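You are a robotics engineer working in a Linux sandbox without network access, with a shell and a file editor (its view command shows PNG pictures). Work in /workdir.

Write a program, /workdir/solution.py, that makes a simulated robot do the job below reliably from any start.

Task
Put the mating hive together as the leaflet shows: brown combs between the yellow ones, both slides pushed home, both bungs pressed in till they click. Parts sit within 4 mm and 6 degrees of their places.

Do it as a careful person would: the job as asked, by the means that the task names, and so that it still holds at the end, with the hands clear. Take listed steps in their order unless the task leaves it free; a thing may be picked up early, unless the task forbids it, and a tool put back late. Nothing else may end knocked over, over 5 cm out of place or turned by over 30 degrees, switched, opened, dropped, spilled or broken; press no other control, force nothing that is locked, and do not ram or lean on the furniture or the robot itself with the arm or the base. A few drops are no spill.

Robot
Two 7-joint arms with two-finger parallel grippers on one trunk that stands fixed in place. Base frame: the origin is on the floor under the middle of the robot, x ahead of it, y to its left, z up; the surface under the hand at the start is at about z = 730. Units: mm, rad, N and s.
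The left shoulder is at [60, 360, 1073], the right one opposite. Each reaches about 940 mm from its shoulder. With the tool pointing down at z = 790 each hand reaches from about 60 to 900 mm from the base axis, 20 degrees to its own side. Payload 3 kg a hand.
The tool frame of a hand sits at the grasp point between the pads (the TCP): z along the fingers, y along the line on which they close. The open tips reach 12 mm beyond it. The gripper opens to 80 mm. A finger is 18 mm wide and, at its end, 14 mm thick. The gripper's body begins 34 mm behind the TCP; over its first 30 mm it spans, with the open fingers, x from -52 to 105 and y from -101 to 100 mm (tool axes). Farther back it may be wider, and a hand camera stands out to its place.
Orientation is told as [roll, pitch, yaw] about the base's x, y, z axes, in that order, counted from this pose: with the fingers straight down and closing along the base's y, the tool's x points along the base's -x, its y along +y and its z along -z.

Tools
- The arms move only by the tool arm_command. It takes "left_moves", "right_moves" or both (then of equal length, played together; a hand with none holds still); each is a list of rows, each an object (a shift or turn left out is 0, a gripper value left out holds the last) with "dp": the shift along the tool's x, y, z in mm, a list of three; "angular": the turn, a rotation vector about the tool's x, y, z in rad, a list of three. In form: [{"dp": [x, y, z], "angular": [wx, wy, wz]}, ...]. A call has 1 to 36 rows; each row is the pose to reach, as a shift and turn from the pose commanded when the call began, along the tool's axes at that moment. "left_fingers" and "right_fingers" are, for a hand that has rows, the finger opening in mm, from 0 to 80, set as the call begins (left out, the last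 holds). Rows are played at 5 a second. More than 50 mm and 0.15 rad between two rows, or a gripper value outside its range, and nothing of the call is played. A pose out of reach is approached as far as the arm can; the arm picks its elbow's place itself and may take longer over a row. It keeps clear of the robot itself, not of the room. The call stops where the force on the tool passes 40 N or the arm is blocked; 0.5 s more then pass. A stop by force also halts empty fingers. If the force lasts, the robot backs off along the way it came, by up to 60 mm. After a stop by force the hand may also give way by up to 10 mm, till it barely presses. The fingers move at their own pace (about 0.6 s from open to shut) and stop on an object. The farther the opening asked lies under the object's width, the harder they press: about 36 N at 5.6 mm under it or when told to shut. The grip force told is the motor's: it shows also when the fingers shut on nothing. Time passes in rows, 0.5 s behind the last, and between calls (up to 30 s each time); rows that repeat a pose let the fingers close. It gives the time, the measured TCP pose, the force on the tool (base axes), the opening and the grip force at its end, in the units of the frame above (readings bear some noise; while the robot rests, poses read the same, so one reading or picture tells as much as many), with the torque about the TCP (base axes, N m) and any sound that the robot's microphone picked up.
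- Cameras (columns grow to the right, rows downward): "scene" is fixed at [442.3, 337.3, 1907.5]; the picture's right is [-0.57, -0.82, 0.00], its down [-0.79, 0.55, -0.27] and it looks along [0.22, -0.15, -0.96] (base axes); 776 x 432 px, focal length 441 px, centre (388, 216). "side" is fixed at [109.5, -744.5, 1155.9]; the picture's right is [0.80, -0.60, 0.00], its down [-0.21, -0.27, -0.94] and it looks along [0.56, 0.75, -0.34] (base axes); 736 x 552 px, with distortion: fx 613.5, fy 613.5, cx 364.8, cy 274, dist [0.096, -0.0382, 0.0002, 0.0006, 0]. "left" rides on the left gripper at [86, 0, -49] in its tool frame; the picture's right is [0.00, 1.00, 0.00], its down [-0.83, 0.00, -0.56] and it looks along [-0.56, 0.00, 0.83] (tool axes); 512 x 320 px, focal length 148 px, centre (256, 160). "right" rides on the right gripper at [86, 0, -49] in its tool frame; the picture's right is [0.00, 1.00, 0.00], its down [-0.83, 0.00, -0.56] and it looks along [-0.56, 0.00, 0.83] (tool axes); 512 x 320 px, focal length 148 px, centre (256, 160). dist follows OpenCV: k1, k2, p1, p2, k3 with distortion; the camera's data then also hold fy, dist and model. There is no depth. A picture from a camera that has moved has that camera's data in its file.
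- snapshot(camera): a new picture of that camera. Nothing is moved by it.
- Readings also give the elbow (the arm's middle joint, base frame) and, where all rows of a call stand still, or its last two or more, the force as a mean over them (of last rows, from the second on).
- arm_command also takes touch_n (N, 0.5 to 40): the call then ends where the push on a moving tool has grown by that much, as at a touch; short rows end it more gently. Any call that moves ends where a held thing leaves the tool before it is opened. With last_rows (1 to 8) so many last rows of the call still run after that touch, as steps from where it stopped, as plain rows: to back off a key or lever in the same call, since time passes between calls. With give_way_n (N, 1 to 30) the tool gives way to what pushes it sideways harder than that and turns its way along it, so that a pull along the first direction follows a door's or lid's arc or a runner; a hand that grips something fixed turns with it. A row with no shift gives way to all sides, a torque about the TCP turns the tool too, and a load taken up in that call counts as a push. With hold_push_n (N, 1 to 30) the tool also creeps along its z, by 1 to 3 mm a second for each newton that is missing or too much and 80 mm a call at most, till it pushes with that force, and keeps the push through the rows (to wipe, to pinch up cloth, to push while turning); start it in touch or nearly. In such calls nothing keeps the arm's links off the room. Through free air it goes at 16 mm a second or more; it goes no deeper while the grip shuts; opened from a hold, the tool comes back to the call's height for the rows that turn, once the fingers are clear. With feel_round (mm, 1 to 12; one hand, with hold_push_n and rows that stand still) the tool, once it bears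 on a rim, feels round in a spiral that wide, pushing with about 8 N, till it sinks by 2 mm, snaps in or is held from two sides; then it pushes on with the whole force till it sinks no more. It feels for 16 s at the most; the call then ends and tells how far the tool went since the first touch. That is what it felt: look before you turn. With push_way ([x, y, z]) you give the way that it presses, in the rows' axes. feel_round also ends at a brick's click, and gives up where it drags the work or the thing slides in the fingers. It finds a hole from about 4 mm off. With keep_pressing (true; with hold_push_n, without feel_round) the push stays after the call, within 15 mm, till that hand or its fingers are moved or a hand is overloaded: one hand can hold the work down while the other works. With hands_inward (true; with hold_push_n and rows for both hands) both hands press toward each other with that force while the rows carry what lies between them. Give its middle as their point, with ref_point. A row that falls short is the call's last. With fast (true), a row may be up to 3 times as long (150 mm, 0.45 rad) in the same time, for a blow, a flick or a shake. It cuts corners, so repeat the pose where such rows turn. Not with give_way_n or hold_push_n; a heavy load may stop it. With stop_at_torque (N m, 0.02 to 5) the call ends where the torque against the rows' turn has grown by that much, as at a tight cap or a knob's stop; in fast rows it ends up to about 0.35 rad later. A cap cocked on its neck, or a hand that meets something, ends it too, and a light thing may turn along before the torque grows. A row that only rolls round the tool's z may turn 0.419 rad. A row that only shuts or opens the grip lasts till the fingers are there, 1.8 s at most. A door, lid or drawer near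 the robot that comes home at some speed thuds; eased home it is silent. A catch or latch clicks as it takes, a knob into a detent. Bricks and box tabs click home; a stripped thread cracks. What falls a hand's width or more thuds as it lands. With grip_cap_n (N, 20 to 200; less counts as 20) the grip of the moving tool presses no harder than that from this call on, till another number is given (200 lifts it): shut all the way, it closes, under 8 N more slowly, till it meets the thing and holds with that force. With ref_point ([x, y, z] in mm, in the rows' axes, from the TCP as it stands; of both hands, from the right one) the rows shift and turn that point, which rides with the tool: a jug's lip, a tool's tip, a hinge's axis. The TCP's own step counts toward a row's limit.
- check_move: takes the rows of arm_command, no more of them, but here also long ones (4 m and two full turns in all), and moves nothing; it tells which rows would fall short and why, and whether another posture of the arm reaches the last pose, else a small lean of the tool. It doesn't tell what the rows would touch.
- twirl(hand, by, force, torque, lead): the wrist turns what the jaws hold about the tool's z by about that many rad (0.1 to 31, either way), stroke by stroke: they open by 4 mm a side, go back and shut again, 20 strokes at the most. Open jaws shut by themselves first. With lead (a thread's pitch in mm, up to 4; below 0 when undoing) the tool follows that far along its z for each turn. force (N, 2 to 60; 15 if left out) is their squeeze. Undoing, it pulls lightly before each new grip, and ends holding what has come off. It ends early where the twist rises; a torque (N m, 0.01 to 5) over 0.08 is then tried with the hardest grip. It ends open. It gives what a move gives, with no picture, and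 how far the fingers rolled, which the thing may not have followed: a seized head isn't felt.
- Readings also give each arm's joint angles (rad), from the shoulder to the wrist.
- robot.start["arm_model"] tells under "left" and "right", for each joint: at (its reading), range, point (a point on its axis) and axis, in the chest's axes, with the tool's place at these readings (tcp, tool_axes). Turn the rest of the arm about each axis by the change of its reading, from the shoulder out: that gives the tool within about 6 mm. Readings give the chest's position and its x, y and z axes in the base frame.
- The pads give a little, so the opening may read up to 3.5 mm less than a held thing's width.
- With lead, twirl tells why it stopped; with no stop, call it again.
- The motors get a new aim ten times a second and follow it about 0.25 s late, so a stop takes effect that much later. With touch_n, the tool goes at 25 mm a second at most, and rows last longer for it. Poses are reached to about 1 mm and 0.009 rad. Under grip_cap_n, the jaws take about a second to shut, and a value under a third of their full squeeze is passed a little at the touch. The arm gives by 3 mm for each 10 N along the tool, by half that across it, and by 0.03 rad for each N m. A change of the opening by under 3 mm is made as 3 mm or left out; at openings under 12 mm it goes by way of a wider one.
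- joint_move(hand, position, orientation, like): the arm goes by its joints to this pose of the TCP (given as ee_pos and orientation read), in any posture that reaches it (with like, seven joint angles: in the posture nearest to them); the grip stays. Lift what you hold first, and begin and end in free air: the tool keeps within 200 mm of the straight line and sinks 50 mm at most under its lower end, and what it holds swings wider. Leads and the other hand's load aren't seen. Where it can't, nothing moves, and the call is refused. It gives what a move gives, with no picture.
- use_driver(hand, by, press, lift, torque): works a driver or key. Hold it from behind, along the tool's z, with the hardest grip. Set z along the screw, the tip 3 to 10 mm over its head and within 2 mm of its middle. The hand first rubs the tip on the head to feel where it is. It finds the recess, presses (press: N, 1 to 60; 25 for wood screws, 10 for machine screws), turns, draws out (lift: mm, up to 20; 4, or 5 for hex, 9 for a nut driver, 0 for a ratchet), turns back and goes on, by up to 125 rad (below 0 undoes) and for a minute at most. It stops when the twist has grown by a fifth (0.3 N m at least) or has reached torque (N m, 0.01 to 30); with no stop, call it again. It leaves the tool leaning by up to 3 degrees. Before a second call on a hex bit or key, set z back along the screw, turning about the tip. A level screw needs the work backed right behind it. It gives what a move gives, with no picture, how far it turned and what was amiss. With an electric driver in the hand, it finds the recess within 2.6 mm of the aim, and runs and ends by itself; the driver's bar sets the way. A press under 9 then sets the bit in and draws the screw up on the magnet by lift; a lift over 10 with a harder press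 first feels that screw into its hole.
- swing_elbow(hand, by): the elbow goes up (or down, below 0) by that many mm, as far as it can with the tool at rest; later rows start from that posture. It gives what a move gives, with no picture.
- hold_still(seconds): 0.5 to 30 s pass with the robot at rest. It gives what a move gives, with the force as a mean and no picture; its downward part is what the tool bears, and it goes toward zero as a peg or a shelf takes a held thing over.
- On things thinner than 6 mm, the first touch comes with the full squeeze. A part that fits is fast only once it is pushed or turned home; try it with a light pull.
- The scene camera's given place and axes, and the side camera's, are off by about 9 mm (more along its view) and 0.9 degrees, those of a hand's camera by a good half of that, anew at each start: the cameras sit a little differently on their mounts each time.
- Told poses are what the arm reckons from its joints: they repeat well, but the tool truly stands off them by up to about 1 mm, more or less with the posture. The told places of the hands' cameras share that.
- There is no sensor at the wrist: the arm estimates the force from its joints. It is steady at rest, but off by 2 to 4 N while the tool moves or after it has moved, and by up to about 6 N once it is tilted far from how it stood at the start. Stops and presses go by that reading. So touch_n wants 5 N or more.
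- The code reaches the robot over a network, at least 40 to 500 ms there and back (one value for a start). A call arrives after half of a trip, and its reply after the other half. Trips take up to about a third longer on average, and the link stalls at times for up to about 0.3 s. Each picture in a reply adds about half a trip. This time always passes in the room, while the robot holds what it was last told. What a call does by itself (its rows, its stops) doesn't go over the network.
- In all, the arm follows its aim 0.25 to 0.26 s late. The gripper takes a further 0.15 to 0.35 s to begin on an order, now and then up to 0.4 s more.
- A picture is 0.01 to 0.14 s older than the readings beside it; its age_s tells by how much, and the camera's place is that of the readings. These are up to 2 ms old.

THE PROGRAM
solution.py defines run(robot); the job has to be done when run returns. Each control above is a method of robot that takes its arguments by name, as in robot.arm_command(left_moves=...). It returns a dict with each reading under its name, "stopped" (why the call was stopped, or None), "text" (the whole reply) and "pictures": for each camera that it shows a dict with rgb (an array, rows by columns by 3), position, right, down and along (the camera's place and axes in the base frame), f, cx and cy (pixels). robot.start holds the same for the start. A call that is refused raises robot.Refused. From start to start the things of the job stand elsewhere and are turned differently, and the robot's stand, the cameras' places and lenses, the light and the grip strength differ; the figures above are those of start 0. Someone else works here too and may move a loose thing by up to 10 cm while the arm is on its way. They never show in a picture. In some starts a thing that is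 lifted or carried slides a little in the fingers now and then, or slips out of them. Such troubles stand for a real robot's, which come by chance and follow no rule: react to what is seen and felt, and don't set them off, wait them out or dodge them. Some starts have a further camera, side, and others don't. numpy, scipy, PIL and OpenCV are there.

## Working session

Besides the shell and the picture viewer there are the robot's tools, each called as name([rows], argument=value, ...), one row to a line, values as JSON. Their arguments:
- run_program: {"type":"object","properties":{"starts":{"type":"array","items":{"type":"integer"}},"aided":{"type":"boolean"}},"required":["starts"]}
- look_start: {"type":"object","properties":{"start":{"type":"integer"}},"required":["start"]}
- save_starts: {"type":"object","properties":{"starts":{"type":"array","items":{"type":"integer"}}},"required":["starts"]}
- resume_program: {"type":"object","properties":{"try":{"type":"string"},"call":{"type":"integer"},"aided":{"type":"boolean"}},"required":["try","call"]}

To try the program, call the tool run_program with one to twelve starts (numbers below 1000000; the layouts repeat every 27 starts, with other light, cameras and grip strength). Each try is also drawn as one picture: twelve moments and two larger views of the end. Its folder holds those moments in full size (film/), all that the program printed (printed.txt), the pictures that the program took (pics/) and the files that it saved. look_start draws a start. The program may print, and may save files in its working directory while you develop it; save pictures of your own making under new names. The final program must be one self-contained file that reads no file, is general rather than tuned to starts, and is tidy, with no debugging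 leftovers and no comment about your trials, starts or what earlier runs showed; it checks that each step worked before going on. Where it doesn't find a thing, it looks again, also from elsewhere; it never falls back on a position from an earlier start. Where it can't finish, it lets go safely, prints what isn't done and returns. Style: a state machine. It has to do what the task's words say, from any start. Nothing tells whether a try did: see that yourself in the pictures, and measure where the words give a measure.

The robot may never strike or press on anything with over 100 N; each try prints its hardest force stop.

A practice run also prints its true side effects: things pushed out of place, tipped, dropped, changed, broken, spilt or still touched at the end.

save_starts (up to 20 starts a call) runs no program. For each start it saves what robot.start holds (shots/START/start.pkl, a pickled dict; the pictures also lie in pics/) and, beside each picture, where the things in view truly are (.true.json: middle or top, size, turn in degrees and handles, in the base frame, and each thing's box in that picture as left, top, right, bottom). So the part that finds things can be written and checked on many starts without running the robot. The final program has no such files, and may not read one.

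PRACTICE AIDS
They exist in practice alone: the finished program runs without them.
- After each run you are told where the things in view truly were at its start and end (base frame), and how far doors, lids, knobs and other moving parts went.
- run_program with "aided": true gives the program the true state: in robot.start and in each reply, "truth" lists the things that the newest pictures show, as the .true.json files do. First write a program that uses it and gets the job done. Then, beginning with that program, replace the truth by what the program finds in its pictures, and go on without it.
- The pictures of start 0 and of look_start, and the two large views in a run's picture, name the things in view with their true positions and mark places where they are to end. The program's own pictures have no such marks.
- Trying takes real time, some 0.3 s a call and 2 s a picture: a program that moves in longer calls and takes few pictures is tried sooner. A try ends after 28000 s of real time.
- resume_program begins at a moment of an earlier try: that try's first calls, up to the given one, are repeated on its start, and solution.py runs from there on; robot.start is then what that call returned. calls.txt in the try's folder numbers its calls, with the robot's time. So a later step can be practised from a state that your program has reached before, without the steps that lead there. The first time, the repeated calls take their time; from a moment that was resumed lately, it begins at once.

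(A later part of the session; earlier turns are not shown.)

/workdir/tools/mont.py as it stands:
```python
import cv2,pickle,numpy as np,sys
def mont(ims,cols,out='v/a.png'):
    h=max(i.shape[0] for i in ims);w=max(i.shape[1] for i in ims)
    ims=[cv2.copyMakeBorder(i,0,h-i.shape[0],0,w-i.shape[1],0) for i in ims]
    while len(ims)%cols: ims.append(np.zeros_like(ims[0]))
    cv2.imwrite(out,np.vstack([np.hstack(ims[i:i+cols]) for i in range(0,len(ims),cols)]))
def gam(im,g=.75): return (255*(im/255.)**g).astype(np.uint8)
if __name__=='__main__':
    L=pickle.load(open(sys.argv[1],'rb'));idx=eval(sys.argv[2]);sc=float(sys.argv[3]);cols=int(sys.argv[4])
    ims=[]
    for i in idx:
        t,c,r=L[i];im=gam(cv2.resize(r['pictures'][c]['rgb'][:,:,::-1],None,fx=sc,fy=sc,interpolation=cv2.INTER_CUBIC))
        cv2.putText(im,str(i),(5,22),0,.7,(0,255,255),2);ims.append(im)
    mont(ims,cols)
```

```bash
cd /workdir; ls dev runs | head -150; cat dev/lib.py; cat dev/rel.py; cat dev/sv.py
```

```text
dev:
base0.py
cases.py
col.py
col2.py
dbg.py
dbg2.py
dims.py
e1.py
e2.py
e3.py
e4.py
env.py
fitdims.py
leaf.pkl
leaf.py
lg
lib.py
m1.py
refine.py
rel.py
show.py
sm
sv.py
t_find.py
t_plan.py
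t_why.py
tp
x1.py
x2.py
x3.py
x4.py
x5.py
xb.py

runs:
003_start0
004_start0
005_start0
006_start17
006_start3
006_start5
007_start0
008_start0
009_start0
010_start0
011_start0
012_start9
013_start18
014_start28
014_start29
014_start34
014_start36
014_start37
014_start38
014_start41
014_start47
014_start50
014_start53
015_start10
016_start0
017_start0
018_start0
019_start0
019_start13
019_start16
019_start25
019_start4
019_start6
019_start8
019_start9
import sys,pickle,time,glob,json,os
sys.path.insert(0,'/workdir/tools')
for _f in sorted(glob.glob('/workdir/src/[a-y]*.py')): exec(compile(open(_f).read(),_f,'exec'))
from mont import mont,gam
def fmt(T): return '(%.1f %.1f %.1f y%.1f l%.1f)'%(*T[:3,3],yaw_of(T),lean_of(T))
KIND={'hive body':'body','floor slide':'floor','entrance slide':'gate','queen grid':'grid','syrup feeder':'feeder','foundation frame':'foundation','comb frame':'comb','crown board':'crown','hive roof':'roof','cork bung':'bung','slotted block':'block','frame rack':'rack'}
def from_truth(L):
    out=[]
    for t in L:
        if t['name'] not in KIND: continue
        k=KIND[t['name']];R=turn('z',t['yaw'])@turn('y',-t['tilt'] if k=='gate' and t['tilt']<5 else t['tilt'] if k=='grid' else 0)
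        if k=='gate' and t['tilt']>5: R=turn('z',t['yaw'])@turn('y',t['tilt']*(1 if t['tilt']>80 else -1))
        out.append(Thing(k,shift(*t['centre'])@R@shift(*-SHAPES[k].middle)))
    return out
def truth(s):
    T={}
    for f in sorted(glob.glob(f'/workdir/shots/{s%27}/pics/*.true.json')):
        for t in json.load(open(f))['things']: T[(t['name'],tuple(t['centre']))]=t
    return from_truth(T.values())
def load_views(path,keep_mounts=False):
    L=pickle.load(open(path,'rb'));m={c:np.eye(4) for c in HANDS+('scene',)};V=[]
    for e in L:
        T=e['told'];v=View(e['camera'],dict(rgb=e['rgb'],position=T[:3,3],right=T[:3,0],down=T[:3,1],along=T[:3,2],f=e['f'],cx=e['centre'][0]+.5,cy=e['centre'][1]+.5),e['mounts'] if keep_mounts else m,e['tools'],e['openings']);v.e=e;V.append(v)
    return V
def start_views(s):
    st=pickle.load(open(f'/workdir/shots/{s}/start.pkl','rb'))
    class R: start=st
    a=Arms(R)
    return [View(c,st['pictures'][c],a.mounts,{h:a.tool(h) for h in HANDS},{h:80 for h in HANDS}) for c in('left','right','scene')]
def overlay(view,groups,sc=3,crop=None):
    im=gam(cv2.resize(np.clip(view.rgb,0,255).astype('u1')[:,:,::-1],None,fx=sc,fy=sc,interpolation=cv2.INTER_CUBIC))
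    allp=[]
    for g in groups:
        if g.view is not view: continue
        px=view.project(apply(view.place(g.thing),g.points))[0];w=g.pull(.8)[1]/g.trust;allp.append(px)
        for p,a in zip(px,w): cv2.circle(im,tuple(np.round(((p+.5)*sc-.5)*16).astype(int)),12,(0,255,0) if a>.4 else (255,0,255),-1,cv2.LINE_AA,4)
    if crop and allp:
        p=np.vstack(allp);a=np.maximum(p.min(0)-crop,0)*sc;b=(p.max(0)+crop)*sc;im=im[int(a[1]):int(b[1]),int(a[0]):int(b[0])]
    return im
def draw(view,things,sc=2,crop=None):
    G=[Edges(view,t,things,2) for t in things];return overlay(view,[g for g in G if len(g.index)],sc,crop)
def thaw(L):
    th=[Thing(k,p,r) for k,p,r,_,_ in L]
    for t,e in zip(th,L): t.host=None if e[3] is None else th[e[3]];t.hand=e[4]
    return th
def rundir(r): return glob.glob('/workdir/runs/%s*'%r)[0] if not os.path.isdir('/workdir/runs/'+r) else '/workdir/runs/'+r
def lv(r,n):
    e=pickle.load(open(rundir(r)+'/views/%d.pkl'%n,'rb'));T=e['told']
    v=View(e['camera'],dict(rgb=e['rgb'],position=T[:3,3],right=T[:3,0],down=T[:3,1],along=T[:3,2],f=e['f'],cx=e['centre'][0]+.5,cy=e['centre'][1]+.5),e['mounts'],e['tools'],e['openings']);v.e=e;v.things=thaw(e['things']);v.n=n;return v
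exec(open('/workdir/dev/lib.py').read())
for r in sys.argv[2:]:
    out=[];last=None;B=None
    for n in sorted(int(f[:-4]) for f in os.listdir(rundir(r)+'/views')):
        T={KIND.get(t['name']):t for t in pickle.load(open(rundir(r)+'/views/%d.pkl'%n,'rb'))['truth']}
        if 'body' in T and sys.argv[1] in T:
            b=T['body'];p=apply(inverse(shift(*b['centre'])@turn('z',b['yaw'])@shift(18,0,-62.5)),T[sys.argv[1]]['centre'])
            if last is None or abs(p-last).max()>1.6:out.append('#%d(%.0f %.0f %.0f|%d,%d)'%(n,*p,*b['centre'][:2]));last=p
    print(r,' '.join(out[-9:]))
# sv.py RUN '[n,..]' scale cols [kinds|-] [crop]
exec(open('/workdir/dev/lib.py').read())
A=sys.argv;sc=float(A[3]);ims=[]
for n in eval(A[2]):
    r=A[1]
    if isinstance(n,tuple):r,n=n
    v=lv(r,n);K=A[5].split(',') if len(A)>5 else []
    G=[Edges(v,t,v.things,2) for t in v.things if t.kind in K or 'all' in K];im=overlay(v,[g for g in G if len(g.index)],sc)
    if len(A)>6: x0,y0,x1,y1=[int(q*sc) for q in eval(A[6])];im=np.ascontiguousarray(im[y0:y1,x0:x1])
    cv2.putText(im,str(n),(5,22),0,.7,(0,255,255),2);ims.append(im)
mont(ims,int(A[4]))
```

View /workdir/start0/pics/000_side.png

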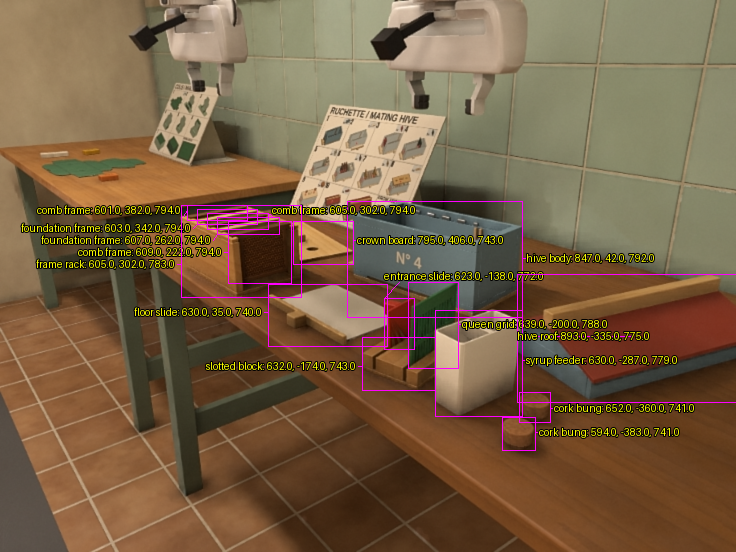

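```bash
cd /workdir && ls runs/019_start0 | head -20; cat runs/019_start0/printed.txt | tail -20; dev/sm 019 14
```

```text
calls.txt
film
film.png
log.txt
pics
printed.txt
solution.py
state
views
== 019_start0 RECOVER#288 592s
   GRIP#274 crown board: the crown isn't where it was
   found crown (804.7 471.0 730.0 y-98.6 l0.0) 0.587310073264777 err[ 9.7 65.  -0.5] yaw-98/-99 tilt0
   GRIP#284 crown board: the fingers didn't close on the part
   KeyError: 'leaflet'
== 019_start4 FINISH#840 1388s
   INSERT#268 yellow frame by the grid: the foundation isn't where it was++++++
   INSERT#373 yellow frame by the entrance: the foundation isn't where it was++++++++
   SKIPPED yellow frame by the entrance
   GRIP#502 bung 1: the bung isn't where it was
   found bung (681.2 -336.6 730.0 y0.1 l0.0) 0.7484272499595169 err[-0.8  0.4  0.4] yaw0/-8 tilt0
   GRIP#534 bung 1: the bung isn't where it was
   found bung (681.1 -336.6 730.0 y0.1 l0.0) 0.7727176891249593 err[-0.9  0.4  0.4] yaw0/-8 tilt0
   GRIP#566 bung 1: the bung isn't where it was
   found bung (681.2 -336.7 730.0 y0.1 l0.0) 0.7738968245878575 err[-0.8  0.3  0.4] yaw0/-8 tilt0
   GRIP#598 bung 1: the bung isn't where it was
   found bung (681.3 -336.8 730.0 y0.0 l0.0) 0.7454252673255143 err[-0.7  0.2  0.4] yaw0/-8 tilt0
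   GRIP#630 bung 1: the bung isn't where it was
   found bung (681.4 -336.8 730.0 y0.0 l0.0) 0.75445182252691 err[-0.6  0.2  0.4] yaw0/-8 tilt0
   GRIP#662 bung 1: the bung isn't where it was
== 019_start6 FINISH#1355 1516s
   GRIP#25 floor slide: TOUCH++++++++
   SKIPPED floor slide
   INSERT#110 entrance slide: the gate isn't where it was+
   GRIP#328 yellow frame by the entrance: the foundation isn't where it was
   SEARCH#333 yellow frame by the entrance: the foundation isn't where it was
   SKIPPED yellow frame by the entrance
   GRIP#384 bung 1: the bung isn't where it was
   found bung (657.6 -484.4 730.0 y0.2 l0.0) 0.6961036996096991 err[-0.4  0.6  0.3] yaw0/-32 tilt0
   INSERT#422 bung 1: the crown isn't where it was+++++++
   SKIPPED bung 1
   INSERT#512 roof: it doesn't go in+++++
== 019_start8 FINISH#537 818s
   CARRY#47 floor slide: the held thing left the tool
   found floor (601.4 -0.1 730.0 y-90.1 l0.0) 0.7880749959568719 err[-0.5 -0.2 -0.3] yaw-90/-90 tilt0
   CARRY#62 floor slide: the held thing left the tool
   found floor (598.6 2.5 730.0 y-91.2 l0.0) 0.7759487451314852 err[-0.3 -0.5 -0.3] yaw-91/-91 tilt0
   GRIP#118 entrance slide: TOUCH++++++++
   SKIPPED entrance slide
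   APPROACH#355 yellow frame by the grid: the foundation isn't where it was
   SEARCH#362 yellow frame by the grid: out of reach+++++++
   SKIPPED yellow frame by the grid
   APPROACH#386 yellow frame by the entrance: out of reach
== 019_start9 FINISH#137 255s
   GRIP#25 floor slide: TOUCH
   CHECK#107 entrance slide: the gate isn't where it was
   found gate (985.2 -33.9 735.0 y-176.7 l40.7) 0.7071647602096779 err[ 188.8 -102.4  -28.9] yaw-176/-85 tilt0
   PLAN#136 entrance slide: no way to do it
   SKIPPED entrance slide
   AttributeError: 'NoneType' object has no attribute 'thing'
== 019_start13 FINISH#558 786s
   GRIP#25 floor slide: TOUCH+++
   INSERT#67 floor slide: out of reach
   INSERT#169 floor slide: it doesn't go in+++
   SKIPPED floor slide
   PLAN#557 entrance slide: no way to do it
   SKIPPED entrance slide
   AttributeError: 'NoneType' object has no attribute 'thing'
== 019_start16 FINISH#572 1138s
   GRIP#290 crown board: the crown isn't where it was
   found crown (872.5 337.1 730.0 y-79.4 l0.0) 0.8352284249781882 err[ 1.5 -0.9 -0.5] yaw-79/101 tilt0
   INSERT#352 bung 1: the crown isn't where it was++++++++
   SKIPPED bung 1
   APPROACH#412 bung 2: the bung isn't where it was
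   found bung (679.5 -320.0 730.0 y-0.1 l0.0) 0.7344693911403115 err[-0.5 -0.   0.3] yaw0/-20 tilt0
   APPROACH#442 bung 2: the bung isn't where it was
   found bung (679.6 -320.0 730.0 y-0.1 l0.0) 0.7394471307080108 err[-0.4  0.   0.3] yaw0/-20 tilt0
   APPROACH#472 bung 2: the bung isn't where it was
   found bung (679.5 -319.9 730.0 y-0.1 l0.0) 0.7356326424053066 err[-0.5  0.1  0.3] yaw0/-20 tilt0
== 019_start25 FINISH#711 1073s
   GRIP#25 floor slide: TOUCH
   INSERT#123 entrance slide: the gate isn't where it was++++++++
   SKIPPED entrance slide
   GRIP#480 bung 1: the bung isn't where it was
   found bung (700.0 -428.7 730.0 y0.1 l0.0) 0.7231810207835185 err[-1.   0.3  0.3] yaw0/-66 tilt0
   GRIP#512 bung 1: the bung isn't where it was
   found bung (700.0 -428.9 730.0 y0.2 l0.0) 0.7551210106074393 err[-1.   0.1  0.3] yaw0/-66 tilt0
   APPROACH#541 bung 1: the bung isn't where it was
   found bung (700.1 -428.5 730.0 y0.0 l0.0) 0.7489192699776575 err[-0.9  0.5  0.3] yaw0/-66 tilt0
```

```bash
cd /workdir && dev/lg 019_start0 0 400 | cut -c1-170 | awk 'NR>20' | head -150
```

```text
   plan floor right (581.6 33.7 730.0 y-88.1 l0.0) -> (780.7 13.8 738.6 y-80.9 l0.0) grip [  0. -22.  17.] tilt 22
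APPROACH [floor slide] #22 50s cpu23
     #23 77s r 23r {fingers: 45.0} [559.1, 34.0, 816.7] F[-1.0, -1.2, -2.3] op45.1 
   see v[24, 25] floor m0.81 p0.60 n307 d[ 1.4  0.4 -0. ] 0.2deg err[ 1.1  0.7 -0.3] yaw-88/-88 tilt0
GRIP [floor slide] #25 77s cpu23
   see v[27] floor m0.79 p0.73 n241 d[0.4 0.  0. ] 0.0deg err[ 1.5  0.7 -0.3] yaw-88/-88 tilt0
     #28 84s r 13r {touch_n: 9} [561.3, 33.3, 747.5] F[0.3, -0.9, 0.7] op45.1 
     #29 87s r 4r {fingers: 0.0} [561.2, 33.3, 747.6] F[1.4, 0.9, 0.9] op23.8 
CARRY [floor slide] #29 87s cpu23
INSERT [floor slide] #31 93s cpu23
   see v[32, 33] floor(held) m0.73 p0.57 n216 d[ 0.1  0.  -0.8] 0.5deg err[ 1.3  1.2 -0.4] yaw-81/-81 tilt0
   see v[32, 33] body m0.70 p0.75 n207 d[ 1.  -0.5  0. ] 0.4deg err[-0.  -0.1  0.4] yaw-80/-81 tilt0
     #34 97s r 10r {touch_n: 9} [629.9, -13.1, 755.3] F[0.3, 0.3, -3.3] op23.8 
     #35 98s r 2r {touch_n: 9} [629.9, -13.1, 755.3] F[0.3, 0.4, -3.4] op23.8 
   see v[36, 37] floor(held) m0.74 p0.58 n210 d[ 0.3 -0.1  0.3] 0.2deg err[0.8 0.4 0.1] yaw-80/-81 tilt0
   see v[36, 37] body m0.71 p0.74 n280 d[-0.1 -0.2 -0. ] 0.1deg err[-0.1 -0.3  0.4] yaw-80/-81 tilt0
     #38 103s r 13r {touch_n: 8} [644.0, -10.3, 755.9] F[-1.3, -0.7, -2.3] op23.8 
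   see v[39, 40] floor(held) m0.74 p0.59 n183 d[-0.3  0.2 -0.2] 0.2deg err[1.1 0.4 0. ] yaw-80/-81 tilt0
   see v[39, 40] body m0.70 p0.75 n216 d[0.4 0.1 0. ] 0.0deg err[ 0.3 -0.2  0.4] yaw-80/-81 tilt0
     #41 110s r 23r {touch_n: 10} [740.7, 6.0, 755.2] F[-0.3, -0.5, -1.0] op23.8 
   see v[42, 43] floor(held) m0.71 p0.52 n113 d[-0.9 -0.2 -1.1] 1.3deg err[1.2 0.7 1.6] yaw-80/-81 tilt0
   see v[42, 43] body m0.64 p0.76 n279 d[0.7 0.4 0. ] 0.5deg err[1.  0.2 0.5] yaw-81/-81 tilt0
     #44 114s r 9r {touch_n: 7} [747.2, 8.6, 756.6] F[0.5, -0.7, -0.9] op23.8 
RELEASE [floor slide] #44 114s cpu24
     #45 116s r 4r {fingers: 45.0} [747.1, 8.3, 755.8] F[0.3, -1.4, -0.8] op44.9 
PRESS [floor slide] #46 118s cpu24
     #47 120s r 6r {fingers: 0.0} [712.2, 2.9, 801.2] F[0.7, -0.8, -0.6] op0.0 
     #48 123s r 13r {touch_n: 9} [711.4, 3.1, 755.6] F[0.2, -1.0, -0.5] op0.0 
     #49 128s r 18r {touch_n: 12} [739.0, 7.5, 755.0] F[-3.8, 0.3, -1.7] op0.0 
CHECK [floor slide] #51 133s cpu24
   see v[52, 53] body m0.67 p0.77 n340 d[-0.4 -0.2  0. ] 0.1deg err[0.6 0.3 0.5] yaw-80/-81 tilt0
   see v[52, 53] floor m0.77 p0.48 n142 d[ 0.1  1.4 -0.1] 0.8deg err[0.8 0.9 0.2] yaw-80/-81 tilt0
   miss [-1.39  0.45 -0.71  0.01  0.    0.  ]
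CHOOSE [floor slide] #53 133s cpu25
PLAN [entrance slide] #53 133s cpu25
   plan gate left (626.2 -147.6 735.2 y-74.9 l0.8) -> (830.5 162.0 746.5 y-80.9 l0.0) grip [-18.   0.  70.] tilt 15
APPROACH [entrance slide] #53 133s cpu25
     #55 145s l 24r {fingers: 34.0} [621.2, -129.9, 874.4] F[1.2, -0.1, 0.4] op34.1 
   see v[56, 57] block m0.74 p0.50 n173 d[ 1.2 -0.5 -0. ] 0.1deg err[ 1.1 -0.3 -0.1] yaw103/-76 tilt0
   see v[56, 57] gate m0.81 p0.52 n78 d[-0.2  0.2 -1.1] 0.8deg err[ 1.   0.6 -1. ] yaw-75/-76 tilt3
GRIP [entrance slide] #57 145s cpu25
   see v[59] block m0.78 p0.50 n155 d[-0.2  0.7 -0. ] 0.2deg err[ 0.9  0.4 -0.1] yaw104/-76 tilt0
   see v[59] gate m0.81 p0.64 n56 d[ 0.6 -1.3 -0.2] 0.9deg err[ 1.3 -0.  -1.2] yaw-75/-76 tilt3
     #60 153s l 13r {touch_n: 9} [622.3, -129.9, 803.3] F[2.5, 1.6, 1.3] op34.1 
     #61 155s l 4r {fingers: 0.0} [622.3, -130.0, 803.3] F[2.4, 1.4, 1.3] op16.1 
CARRY [entrance slide] #61 155s cpu25
INSERT [entrance slide] #63 163s cpu25
   see v[64, 65] gate(held) m0.81 p0.59 n78 d[-0.5  0.7 -0.1] 1.9deg err[ 0.3 -0.9 -1.5] yaw-80/-81 tilt2
   see v[64, 65] body m0.72 p0.74 n479 d[ 0.1 -0.5 -0. ] 0.2deg err[ 0.7 -0.2  0.4] yaw-80/-81 tilt0
     #66 167s l 7r {touch_n: 9} [827.4, 178.5, 872.4] F[0.9, 0.6, 0.3] op16.1 
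     #67 168s l 2r {touch_n: 9} [827.4, 178.5, 872.4] F[0.9, 0.5, 0.3] op16.1 
   see v[68, 69] gate(held) m0.76 p0.60 n74 d[-0.   0.1 -0.1] 0.2deg err[ 1.  -1.  -1.2] yaw-80/-81 tilt0
   see v[68, 69] body m0.73 p0.75 n505 d[ 0.1  0.1 -0. ] 0.0deg err[ 0.8 -0.1  0.4] yaw-80/-81 tilt0
     #70 172s l 10r {touch_n: 8} [826.6, 178.3, 863.4] F[0.7, -2.7, 0.8] op16.1 
   see v[71, 72] gate(held) m0.75 p0.57 n69 d[0.  0.1 0.3] 0.1deg err[ 0.6 -1.1 -1.5] yaw-80/-81 tilt0
   see v[71, 72] body m0.72 p0.72 n505 d[ 0.  -0.1 -0. ] 0.0deg err[ 0.8 -0.2  0.3] yaw-80/-81 tilt0
     #73 177s l 12r {touch_n: 10} [826.6, 178.3, 822.0] F[2.2, -2.1, 0.6] op16.1 
   see v[74, 75] gate(held) m0.42 p0.55 n35 d[-0.4 -0.4  0.7] 1.3deg err[ 0.2 -1.6 -2.5] yaw-80/-81 tilt0
   see v[74, 75] body m0.74 p0.57 n419 d[-0. -0. -0.] 0.0deg err[ 0.8 -0.2  0.3] yaw-80/-81 tilt0
     #76 180s l 9r {touch_n: 7} [827.0, 177.9, 816.4] F[1.8, -3.4, 1.7] op16.1 
RELEASE [entrance slide] #76 180s cpu26
     #77 183s l 4r {fingers: 34.0} [826.8, 178.8, 815.8] F[0.2, -0.4, 0.8] op34.1 
CHECK [entrance slide] #78 185s cpu26
   see v[79, 80] body m0.74 p0.73 n550 d[-0.3  0.3 -0. ] 0.1deg err[0.5 0.1 0.3] yaw-80/-81 tilt0
   see v[79, 80] gate m0.77 p0.57 n60 d[ 0.4 -0.4  0.1] 0.4deg err[ 0.7 -0.9 -1.7] yaw-80/-81 tilt0
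   miss [ 0.61  0.47  0.17  0.   -0.01 -0.  ]
CHOOSE [entrance slide] #80 185s cpu27
PLAN [queen grid] #80 185s cpu27
   plan body left (852.3 24.5 729.8 y-80.7 l0.1) -> (760.0 10.0 730.0 y-80.0 l0.0) grip [-45. -62. 103.] tilt 15
APPROACH [queen grid] #80 185s cpu28
     #82 191s l 8r {fingers: 36.0} [783.7, 59.3, 902.2] F[1.2, 1.6, -0.8] op37.0 
   see v[83, 84] body m0.70 p0.52 n574 d[-0.3  0.2 -0.1] 0.1deg err[0.2 0.3 0.2] yaw-80/-81 tilt0
GRIP [queen grid] #84 191s cpu28
   see v[86] body m0.64 p0.84 n356 d[ 0.3  0.2 -0. ] 0.0deg err[0.5 0.5 0.2] yaw-80/-81 tilt0
     #87 199s l 13r {touch_n: 9} [783.9, 59.5, 832.4] F[1.8, 1.0, 1.2] op37.0 
     #88 201s l 4r {fingers: 0.0} [783.6, 59.4, 832.5] F[0.2, -0.2, 1.6] op14.1 
DRAG [queen grid] #88 201s cpu29
     #90 206s l 4r {fingers: 36.0} [691.1, 44.0, 832.8] F[1.1, 0.8, -0.3] op36.1 
   see v[92, 93] body m0.68 p0.56 n541 d[ 0.1 -0.4 -0.1] 0.1deg err[0.4 0.4 0.4] yaw-79/-80 tilt0
PLAN [queen grid] #93 209s cpu29
   plan grid right (638.3 -197.4 735.8 y104.3 l1.9) -> (771.5 -50.1 746.9 y-79.8 l0.0) grip [ 0.  0. 96.] tilt 10
APPROACH [queen grid] #93 209s cpu30
     #95 220s r 16r {fingers: 24.0} [639.6, -200.0, 902.1] F[1.3, 0.0, -2.1] op24.0 
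   see v[96, 97] block m0.78 p0.50 n224 d[-0.4  0.   0. ] 0.7deg err[-0.5  0.4 -0.1] yaw104/-75 tilt0
   see v[96, 97] grid m0.58 p0.75 n89 d[0.1 1.7 0.2] 1.3deg err[ 0.1 -0.2 -0.1] yaw106/-75 tilt1
GRIP [queen grid] #97 220s cpu31
   see v[99] block m0.77 p0.50 n210 d[ 0. -0. -0.] 0.0deg err[-0.4  0.4 -0.2] yaw104/-75 tilt0
   see v[99] grid m0.61 p0.94 n86 d[-0.9  1.1  0. ] 1.1deg err[-0.7  0.8 -0.1] yaw106/-75 tilt1
     #100 228s r 13r {touch_n: 9} [639.2, -197.1, 832.2] F[2.2, -0.3, -0.8] op24.0 
     #101 230s r 4r {fingers: 0.0} [639.2, -197.1, 832.4] F[2.0, -0.6, -0.9] op4.0 
CARRY [queen grid] #101 230s cpu31
INSERT [queen grid] #104 243s cpu31
   see v[105, 106] grid(held) m0.75 p0.83 n122 d[-0.6 -0.4 -0.1] 0.9deg err[0.3 0.9 0.2] yaw-79/100 tilt1
   see v[105, 106] body m0.76 p0.67 n791 d[-0.1  0.6  0. ] 0.1deg err[0.3 1.  0.4] yaw-79/-80 tilt0
     #107 246s r 8r {touch_n: 9} [771.5, -49.4, 941.2] F[0.9, 0.1, -2.6] op4.0 
     #108 248s r 2r {touch_n: 9} [771.5, -49.7, 941.3] F[-0.6, -0.4, -3.1] op4.0 
   see v[109, 110] grid(held) m0.74 p0.84 n115 d[-0.7 -0.2  0.2] 0.3deg err[-0.2  1.1 -0.5] yaw-79/100 tilt0
   see v[109, 110] body m0.76 p0.63 n840 d[0.1 0.1 0. ] 0.0deg err[0.5 1.  0.4] yaw-79/-80 tilt0
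     #111 252s r 11r {touch_n: 8} [772.2, -49.5, 930.3] F[0.1, 0.4, -1.3] op4.0 
   see v[112, 113] grid(held) m0.73 p0.79 n111 d[-0.6 -0.2  0. ] 0.2deg err[-0.8  0.2 -0.7] yaw-79/100 tilt0
   see v[112, 113] body m0.76 p0.64 n870 d[-0.   0.2  0. ] 0.0deg err[0.4 1.3 0.4] yaw-79/-80 tilt0
     #114 258s r 20r {touch_n: 10} [772.6, -49.7, 849.9] F[-0.7, 2.4, 0.0] op4.0 
   see v[115, 116] grid(held) m0.57 p0.60 n64 d[-0.2  0.3 -0.5] 0.8deg err[-0.6  0.6  0.3] yaw-79/100 tilt0
   see v[115, 116] body m0.74 p0.61 n729 d[ 0.1 -0.4  0. ] 0.0deg err[0.6 0.9 0.5] yaw-79/-80 tilt0
     #117 262s r 10r {touch_n: 7} [773.0, -49.7, 844.5] F[0.9, 0.9, 5.3] op4.0 
RELEASE [queen grid] #117 262s cpu32
     #118 265s r 4r {fingers: 24.0} [773.0, -49.8, 844.6] F[1.0, 0.2, 0.2] op24.0 
CHECK [queen grid] #119 267s cpu32
   see v[120, 121] body m0.74 p0.60 n937 d[-0.  -0.4  0. ] 0.0deg err[0.6 1.5 0.5] yaw-79/-80 tilt0
   see v[120, 121] grid m0.42 p0.73 n88 d[0.3 0.6 0.4] 0.4deg err[ 0.1  0.6 -0.7] yaw-79/100 tilt0
   miss [-0.25  0.44  0.41  0.   -0.01 -0.  ]
CHOOSE [queen grid] #121 267s cpu32
PLAN [feeder] #121 267s cpu32
   plan feeder right (629.0 -286.5 730.0 y89.3 l0.0) -> (777.7 -82.4 746.9 y100.3 l0.1) grip [ 0.  0. 91.] tilt 0
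APPROACH [feeder] #121 267s cpu32
     #123 274s r 20r {fingers: 30.0} [628.8, -286.7, 888.9] F[1.8, 0.4, -1.8] op29.9 
   see v[124, 125] feeder m0.74 p0.73 n270 d[ 0.7  0.9 -0. ] 1.3deg err[-0.3  1.4  0. ] yaw90/-91 tilt0
GRIP [feeder] #125 274s cpu33
   see v[127] feeder m0.67 p0.75 n273 d[ 0.1  0.6 -0. ] 1.4deg err[-0.2  2.  -0. ] yaw89/-91 tilt0
     #128 282s r 13r {touch_n: 9} [629.6, -285.5, 819.7] F[0.2, 1.0, -2.5] op29.9 
     #129 284s r 4r {fingers: 0.0} [629.6, -285.5, 819.6] F[0.0, 0.8, -2.5] op7.9 
CARRY [feeder] #129 284s cpu33
INSERT [feeder] #131 291s cpu33
   see v[132, 133] feeder(held) m0.68 p0.78 n354 d[0.5 0.1 0.4] 1.8deg err[ 0.2  1.7 -0.2] yaw100/-80 tilt0
   see v[132, 133] body m0.74 p0.66 n331 d[ 0.2 -0.7  0. ] 0.2deg err[0.8 0.8 0.5] yaw-79/-80 tilt0
     #134 294s r 5r {touch_n: 9} [777.1, -82.3, 949.0] F[0.8, 0.4, -0.4] op7.9 
     #135 295s r 2r {touch_n: 9} [777.1, -82.2, 949.1] F[0.8, 0.3, -0.4] op7.9 
   see v[136, 137] feeder(held) m0.69 p0.78 n352 d[-0.4  0.2  0.4] 0.3deg err[-0.7  2.  -0.3] yaw100/-80 tilt2
   see v[136, 137] body m0.74 p0.66 n330 d[-0.2  0.1 -0. ] 0.1deg err[0.6 0.9 0.5] yaw-79/-80 tilt0
     #138 301s r 19r {touch_n: 8} [777.7, -82.5, 927.4] F[0.0, 1.2, -2.0] op7.9 
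   see v[139, 140] feeder(held) m0.69 p0.72 n290 d[-0.1  0.1  0.1] 0.2deg err[-0.2  1.8 -0.1] yaw99/-81 tilt2
   see v[139, 140] body m0.73 p0.67 n357 d[-0.1  0.1  0. ] 0.1deg err[0.5 1.  0.5] yaw-79/-80 tilt0
     #141 307s r 20r {touch_n: 10} [776.6, -82.5, 843.2] F[-0.5, 0.9, -1.9] op7.9 
   see v[142, 143] feeder(held) m0.73 p0.41 n101 d[ 0.7 -0.1 -0.1] 1.3deg err[-0.1  1.1 -0.2] yaw99/-81 tilt2
   see v[142, 143] body m0.73 p0.66 n491 d[-0.1  0.1 -0.1] 0.1deg err[0.4 1.1 0.4] yaw-79/-80 tilt0
     #144 312s r 10r {touch_n: 7} [777.2, -82.7, 837.9] F[-0.5, -1.9, 2.3] op7.9 
RELEASE [feeder] #144 312s cpu34
     #145 314s r 4r {fingers: 30.0} [777.1, -82.7, 837.9] F[-0.6, -1.4, -0.8] op29.9 
CHECK [feeder] #146 316s cpu34
   see v[147, 148] body m0.74 p0.66 n547 d[ 0.4 -0.   0. ] 0.0deg err[0.8 1.1 0.4] yaw-79/-80 tilt0
   see v[147, 148] feeder m0.82 p0.52 n105 d[-0.5 -0.6  0.6] 0.4deg err[ 0.1  1.5 -0.8] yaw100/-80 tilt0
   miss [-0.78  0.78  0.56  0.    0.01  0.  ]
CHOOSE [feeder] #148 316s cpu35
PLAN [brown comb 2] #148 316s cpu35
   plan comb left (608.0 222.2 748.0 y-86.9 l0.0) -> (755.1 43.7 758.9 y-79.9 l0.2) grip [ 0.  0. 90.] tilt 0
APPROACH [brown comb 2] #148 316s cpu35
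     #150 329s l 29r {fingers: 28.0} [608.6, 222.2, 907.4] F[-0.9, -0.7, 0.4] op28.4 
   see v[151, 152] rack m0.68 p0.50 n545 d[ 0.1 -0.3 -0. ] 0.0deg err[-1.  -0.   0.2] yaw-87/-87 tilt0
   see v[151, 152] comb m0.73 p0.69 n105 d[ 0.6  0.4 -0.6] 0.1deg err[-0.2  0.2 -0.6] yaw-86/-87 tilt0
GRIP [brown comb 2] #152 329s cpu35
```

```bash
cd /workdir && cat dev/cases.py; echo ------; cat dev/t_find.py; echo ------; cat dev/t_plan.py; du -sh runs; df -h . | tail -1
```

```text
exec(open('/workdir/dev/lib.py').read())
import re
def cases(pat,kinds=None,states=None):
    for d in sorted(glob.glob('/workdir/runs/'+pat)):
        r=d.split('/')[-1];st=step=hand=None;seen=set()
        for l in open(d+'/log.txt'):
            m=re.match(r'([A-Z_]+) \[(.*)\]',l)
            if m:st,step=m[1],m[2]
            m=re.match(r'   plan \w+ (\w+)',l)
            if m:hand=m[1]
            m=re.match(r'   see v(\[.*?\]) (\w+)(\(held\))? ',l)
            if m and (not kinds or m[2] in kinds) and (not states or st in states):
                key=(st,step,m[2])
                if key in seen:continue
                seen.add(key);yield dict(run=r,ns=eval(m[1]),kind=m[2],held=bool(m[3]),state=st,step=step,hand=hand)
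def setup(c):
    V=[lv(c['run'],n) for n in c['ns']];th=V[0].things;tool=V[0].tools[c['hand']]
    t=min((t for t in th if t.kind==c['kind'] and bool(t.hand)==c['held']),key=lambda t:np.linalg.norm(apply(V[0].place(t),t.shape.middle)-tool[:3,3]))
    U=[u for v in V for u in v.e['truth'] if KIND.get(u['name'])==t.kind];m=apply(V[0].place(t),t.shape.middle)
    u=min(U,key=lambda u:np.linalg.norm(m-u['centre'])) if U else None
    if u and np.linalg.norm(m-u['centre'])>12:u=None
    return V,th,t,u,tool
------
exec(open('/workdir/dev/lib.py').read())
def err(t,TR):
    return min((round(float(np.linalg.norm(t.middle-u.middle)),1),round(float(min(apart(t.pose,u.pose@f)[1] for f in([np.eye(4)] if t.kind in('body','floor','gate') else [np.eye(4),HALF_TURN]))))*(t.kind!='bung')) for u in TR if u.kind==t.kind) if any(u.kind==t.kind for u in TR) else (0,0)
for d in sys.argv[1:]:
    s=int(d.split('start')[1]);V=load_views(d+'/views.pkl')[:10];TR=truth(s);t0=time.time();K=identify(V)
    print(s,len(K),' '.join('%s%s%.2f/%.2f'%(t.kind[:4],'!%s'%(err(t,TR),) if err(t,TR)[0]>2.5 or err(t,TR)[1]>2 else ':',t.match,t.paint) for t in K if 0<t.match<.5 or err(t,TR)[0]>2.5 or err(t,TR)[1]>2),round(time.time()-t0),flush=True)
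------
exec(open('/workdir/dev/lib.py').read())
def tilt(T): return round(np.degrees(np.arccos(min(-T[2,2],1)))*np.sign(-T[2,0]+1e-9))
def world(s):
    th=truth(s);K={t.kind:t for t in th}
    for t in th:
        if t.kind in('comb','foundation'):t.host=K['rack']
        elif t.kind=='grid' or (t.kind=='gate' and lean_of(t.pose)<6):t.host=K['block']
        elif t.kind!='gate':t.pose[2,3]=TABLE
        elif lean_of(t.pose)>60:t.pose[2,3]+=TABLE-apply(t.pose,t.shape.corners)[:,2].min()
    if os.path.exists('/workdir/dev/leaf.pkl'):
        L=pickle.load(open('/workdir/dev/leaf.pkl','rb'))[s];th.append(Thing('leaflet',L if 890<L[0,3]<1010 and s!=23 else on_table(950,400,-90)))
    return th,K
def put(t,pose,th):
    M=pose@inverse(t.pose)
    for u in family(t,th):u.pose=M@u.pose
for s in eval(sys.argv[1]):
    th,K=world(s);out=[];t0=time.time();steps=leaflet();B=K['body'];slow=0
    for st in steps:
        t1=time.time()
        def stand(gain=-np.inf):
            SS=Stands(B,th);tr=SS.better(st,[t for t in th if t.kind==st.kind and t not in[y.thing for y in steps]][0],gain)
            if not tr:return False
            g=min(gap(B.shape,p,t.shape,t.pose,30) for p in tr.track for t in SS.planner.others)
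            out.append('B%s%d|%d(%d,%d,%d)'%(tr.hand[0],tr.grip.pose[0,3],g,*tr.place.pose[:2,3],yaw_of(tr.place.pose)));put(B,tr.place.pose,th);return True
        if st.kind=='grid':
            while stand(1.5):pass
        host=K[st.host];pl=st.places(host);C=[t for t in th if t.kind==st.kind and t not in[x.thing for x in steps]]
        for k in range(7):
            tr=None
            for t in C:
                tr=tr or Planner(t,th).direct(pl)
            if tr:
                t=tr.thing;a=t.pose@tr.grip.pose;b=tr.place.at(tr.place.way[0])@tr.grip.pose;e=tr.place.at(tr.place.way[-1])@tr.grip.pose
                r=route(tr.hand,a,b,tr.grip.width,without(th,t),Thing(t.kind,inverse(tr.grip.pose)))
                ef=effort(tr.hand,a,b,e)
                (st.kind in('floor','gate','roof') or ef>.5 or not r or abs(tilt(e))>20) and out.append('%s%s%d%s%s'%(st.kind[:2],tr.hand[0].upper(),tilt(e),'' if ef<.5 else '~%.1f'%ef,'' if r else 'NOROUTE'));put(t,tr.place.at(),th);t.host=host;st.thing=t;break
            t=C[0];tr=Planner(t,th).find(pl)
            if isinstance(tr,Pull):al=apply(inverse(t.pose),tr.press[:3,3])[0];[setattr(t,'pose',towed(t.pose,al,tr.way/8)) for _ in range(8)];out.append('pull%d@%d(%d,%d)'%(tilt(tr.press),al,*tr.way[:2]));continue
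            if tr and tr.place.leaning:out.append('flip%s(%d>%d)'%(tr.hand[0],tilt(t.pose@tr.grip.pose),tilt(tr.place.pose@tr.grip.pose)));t.pose=leaned(tr.place.pose,90);t.host=None;continue
            if tr:out.append('relay%s(%d,%d)'%(tr.hand[0],*tr.place.pose[:2,3]));t.pose=tr.place.pose;t.host=None;continue
            if stand():continue
            out.append('FAIL-'+st.kind);put(t,pl[0].at(),th);t.host=host;st.thing=t;break
        slow=max(slow,time.time()-t1)
    print(s,' '.join(out),'%ds/%d'%(time.time()-t0,slow),flush=True)
2.5G	runs
/dev/vda        252G  4.0G   78G   5% /
```

```bash
cd /workdir && for s in 4 16 25 6; do echo == $s; awk '/^PLAN \[roof\]/{p=1} p' runs/019_start$s/log.txt | grep -v "_fingers': 80" | sed "s/'//g;s/left_//;s/right_//" | cut -c1-150 | awk '/^INSERT/{q=1} q' | head -24; done
```

```text
== 4
== 16
INSERT [roof] #552 1114s cpu63
   see v[553, 554] roof(held) m0.73 p0.85 n425 d[ 0.8 -1.1 -0.2] 0.1deg err[-1.2  1.   0.2] yaw-93/-93 tilt1
   see v[553, 554] body m0.74 p0.69 n80 d[-1.   1.2 -0. ] 1.2deg err[0.6 0.1 0. ] yaw-94/-94 tilt0
     #555 1118s r 9r {touch_n: 9} [740.6, -11.8, 950.8] F[-0.1, -0.7, -1.2] op18.0 [stops so far: 1, the hardest at 40 N]
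     #556 1120s r 2r {touch_n: 9} [740.5, -11.8, 950.9] F[-0.1, -0.7, -1.1] op18.0 [stops so far: 1, the hardest at 40 N]
   see v[557, 558] roof(held) m0.74 p0.81 n414 d[ 0.  -0.1  0.2] 0.1deg err[-1.5  0.9  0. ] yaw-94/-94 tilt0
   see v[557, 558] body m0.70 p0.71 n71 d[-1.7  2.  -0. ] 0.1deg err[-1.2  2.1  0. ] yaw-94/-94 tilt0
     #559 1122s r 2r {touch_n: 9} [738.8, -9.7, 950.7] F[-0.1, -1.8, -2.8] op18.0 [stops so far: 1, the hardest at 40 N]
   see v[560, 561] roof(held) m0.73 p0.83 n415 d[ 0.   0.1 -0.2] 0.0deg err[-1.1  0.9  0. ] yaw-94/-94 tilt0
   see v[560, 561] body m0.72 p0.71 n50 d[ 1.7 -2.5  0. ] 0.0deg err[ 0.6 -0.4  0. ] yaw-94/-94 tilt0
     #562 1125s r 3r {touch_n: 9} [740.4, -12.4, 951.1] F[0.2, -1.2, -2.0] op18.0 [stops so far: 1, the hardest at 40 N]
   see v[563, 564] roof(held) m0.73 p0.81 n413 d[ 0.1 -0.1  0.1] 0.1deg err[-0.8  1.   0.4] yaw-94/-94 tilt0
   see v[563, 564] body m0.71 p0.69 n62 d[-0.2  0.8 -0. ] 0.2deg err[0.4 0.4 0. ] yaw-94/-94 tilt0
     #565 1130s r 13r {touch_n: 8} [741.2, -12.1, 937.4] F[0.0, -1.8, 0.1] op18.0 [stops so far: 1, the hardest at 40 N]
   see v[566, 567] roof(held) m0.74 p0.83 n405 d[ 0.3 -0.3  0.1] 0.1deg err[-1.2  0.9 -0.2] yaw-94/-94 tilt0
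   see v[566, 567] body m0.72 p0.72 n48 d[ 0.4 -0.9 -0. ] 0.2deg err[ 0.7 -0.5  0. ] yaw-94/-94 tilt0
     #568 1134s r 11r {touch_n: 7} [741.1, -13.0, 929.0] F[-0.2, 0.6, -1.6] op18.0 [stops so far: 1, the hardest at 40 N]
RELEASE [roof] #568 1134s cpu65
     #569 1136s r 4r {fingers: 42.0} [741.1, -13.0, 929.0] F[0.2, 0.5, 1.8] op42.0 [stops so far: 1, the hardest at 40 N]
     #570 1138s r 7r  [741.3, -13.5, 974.2] F[1.0, -0.6, -0.9] op42.0 [stops so far: 1, the hardest at 40 N]
CHECK [roof] #570 1138s cpu65
   see v[571, 572] body m0.71 p0.68 n49 d[ 0.1  0.  -0. ] 0.3deg err[ 0.8 -0.5  0. ] yaw-94/-94 tilt0
   see v[571, 572] roof m0.77 p0.82 n435 d[-0.  -0.1 -3. ] 0.2deg err[-0.8  1.   0.2] yaw-94/-94 tilt0
   miss [ 0.19 -0.06 -3.02 -0.   -0.    0.  ]
== 25
INSERT [roof] #652 1024s cpu69
   see v[653, 654] roof(held) m0.68 p0.60 n303 d[ 1.5  0.7 -1. ] 0.3deg err[-0.7  3.2  0.6] yaw-89/-90 tilt0
   see v[653, 654] body m0.61 p0.56 n101 d[-0.5  1.6 -0. ] 0.0deg err[-1.2  0.8 -0.3] yaw-89/-90 tilt0
     #655 1027s r 10r {touch_n: 9} [729.1, -9.8, 949.4] F[3.6, -0.1, -3.7] op17.9 
     #656 1028s r 2r {touch_n: 9} [729.1, -9.8, 949.4] F[3.5, 0.0, -3.6] op17.9 
   see v[657, 658] roof(held) m0.65 p0.64 n289 d[ 0.9 -0.3 -0.1] 0.0deg err[-0.9  2.3 -0.1] yaw-89/-90 tilt1
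   see v[657, 658] body m0.59 p0.59 n92 d[-0.5  1.8 -0. ] 0.0deg err[-1.7  2.6 -0.3] yaw-89/-90 tilt0
     #659 1030s r 3r {touch_n: 9} [728.3, -7.1, 948.7] F[3.4, -1.3, -4.0] op17.9 
   see v[660, 661] roof(held) m0.66 p0.66 n289 d[-0.1 -0.1 -0.2] 0.0deg err[-0.5  2.1  0.4] yaw-89/-90 tilt1
   see v[660, 661] body m0.59 p0.59 n80 d[ 1.1 -2.2  0. ] 0.0deg err[-0.6  0.4 -0.3] yaw-89/-90 tilt0
     #662 1032s r 3r {touch_n: 9} [729.4, -9.6, 948.7] F[2.4, -1.0, -2.9] op17.9 
   see v[663, 664] roof(held) m0.65 p0.66 n286 d[-0.3  0.3 -0. ] 0.1deg err[-1.   1.6  0.5] yaw-89/-90 tilt0
   see v[663, 664] body m0.57 p0.60 n92 d[-0.7  1.6 -0. ] 0.1deg err[-1.3  2.  -0.3] yaw-89/-90 tilt0
     #665 1035s r 13r {touch_n: 8} [729.3, -7.7, 947.0] F[2.3, 1.1, -2.4] op17.9 [stopped in row 9 (right hand): TOUCH]
     #666 1037s r 5r  [728.7, -8.0, 949.4] F[4.0, 0.6, -3.3] op17.9 
   see v[667, 668] roof(held) m0.65 p0.64 n292 d[ 0.3  0.2 -0. ] 0.3deg err[-0.9  2.2  0.2] yaw-89/-89 tilt0
   see v[667, 668] body m0.57 p0.59 n92 d[-0.   0.3 -0. ] 0.1deg err[-1.3  2.3 -0.3] yaw-89/-90 tilt0
     #669 1038s r 2r {touch_n: 9} [729.1, -8.1, 949.1] F[3.7, -0.5, -1.1] op17.9 
   see v[670, 671] roof(held) m0.65 p0.66 n292 d[ 0.2 -0.1 -0.1] 0.1deg err[-0.9  1.9 -0.1] yaw-89/-89 tilt1
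   see v[670, 671] body m0.56 p0.59 n87 d[ 0.5 -1.4  0. ] 0.0deg err[-0.8  0.9 -0.3] yaw-89/-90 tilt0
     #672 1040s r 2r {touch_n: 9} [729.9, -8.8, 949.3] F[4.0, -0.3, -1.0] op17.9 
   see v[673, 674] roof(held) m0.65 p0.64 n294 d[0.2 0.  0.2] 0.0deg err[-1.1  2.1  0.9] yaw-89/-89 tilt1
   see v[673, 674] body m0.58 p0.59 n94 d[-0.7  1.1 -0. ] 0.1deg err[-1.5  2.  -0.3] yaw-89/-90 tilt0
     #675 1042s r 2r {touch_n: 9} [729.1, -7.6, 949.2] F[3.3, 0.0, -0.9] op17.9 
== 6
INSERT [roof] #512 815s cpu55
   see v[513, 514] roof(held) m0.68 p0.66 n324 d[ 2.9  1.2 -1.5] 0.3deg err[-0.9  3.3  1.1] yaw-90/-90 tilt0
   see v[513, 514] body m0.67 p0.60 n162 d[-0.4  1.2  0. ] 0.1deg err[ 4.1 -4.1 -0.6] yaw-90/-90 tilt0
     #515 818s r 10r {touch_n: 9} [733.6, 17.2, 948.5] F[0.7, 0.4, -1.2] op18.0 
     #516 819s r 2r {touch_n: 9} [733.6, 17.2, 948.5] F[0.8, 0.3, -1.2] op18.0 
   see v[517, 518] roof(held) m0.67 p0.68 n303 d[ 1.2  0.3 -0.5] 0.4deg err[-1.7  2.   1.2] yaw-90/-90 tilt1
   see v[517, 518] body m0.65 p0.60 n154 d[-0.9  1.6 -0. ] 0.4deg err[ 3.2 -2.5 -0.6] yaw-90/-90 tilt0
     #519 821s r 3r {touch_n: 9} [733.9, 19.1, 947.2] F[1.1, 0.0, -2.0] op18.0 
   see v[520, 521] roof(held) m0.66 p0.70 n296 d[-1.2 -0.1  0.1] 0.1deg err[-1.7  2.7  1.1] yaw-90/-90 tilt0
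   see v[520, 521] body m0.65 p0.62 n137 d[ 1.1 -2.1  0. ] 0.4deg err[ 4.3 -4.6 -0.6] yaw-90/-90 tilt0
     #522 823s r 3r {touch_n: 9} [735.2, 16.2, 948.3] F[0.3, 1.0, -2.8] op18.0 
   see v[523, 524] roof(held) m0.67 p0.68 n304 d[1.4 0.1 0.2] 0.1deg err[-1.5  1.5  0.8] yaw-90/-91 tilt0
   see v[523, 524] body m0.64 p0.60 n165 d[-1.5  2.3 -0. ] 0.4deg err[ 2.7 -2.3 -0.6] yaw-90/-90 tilt0
     #525 827s r 15r {touch_n: 8} [733.5, 20.2, 938.5] F[-0.4, 0.1, -0.8] op18.0 [stopped in row 15 (right hand): TOUCH]
     #526 828s r 4r  [733.7, 20.3, 942.0] F[0.4, 0.2, -3.9] op18.0 
   see v[527, 528] roof(held) m0.67 p0.71 n296 d[-1.5  0.   0.2] 0.1deg err[-1.2  3.3  0.6] yaw-90/-90 tilt1
   see v[527, 528] body m0.66 p0.63 n133 d[ 0.7 -1.5  0. ] 0.2deg err[ 3.4 -3.8 -0.6] yaw-90/-90 tilt0
     #529 830s r 4r {touch_n: 9} [733.9, 16.9, 947.9] F[0.5, 0.7, -3.9] op18.0 
   see v[530, 531] roof(held) m0.67 p0.69 n303 d[ 1.5 -0.2 -0.4] 0.1deg err[-1.5  1.4  0.6] yaw-90/-90 tilt1
   see v[530, 531] body m0.65 p0.60 n148 d[ 0.1  0.9 -0. ] 0.0deg err[ 3.5 -2.9 -0.6] yaw-90/-90 tilt0
     #532 832s r 2r {touch_n: 9} [733.7, 19.4, 947.7] F[0.7, -0.9, -3.1] op18.0 
   see v[533, 534] roof(held) m0.66 p0.69 n299 d[-0.8 -0.2  0.1] 0.1deg err[-1.6  2.7  1.5] yaw-90/-90 tilt1
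   see v[533, 534] body m0.64 p0.61 n148 d[-0.1 -0.1 -0. ] 0.1deg err[ 3.4 -3.  -0.6] yaw-90/-90 tilt0
     #535 833s r 2r {touch_n: 9} [734.0, 18.1, 947.7] F[-0.2, -0.2, -3.0] op18.0 
```

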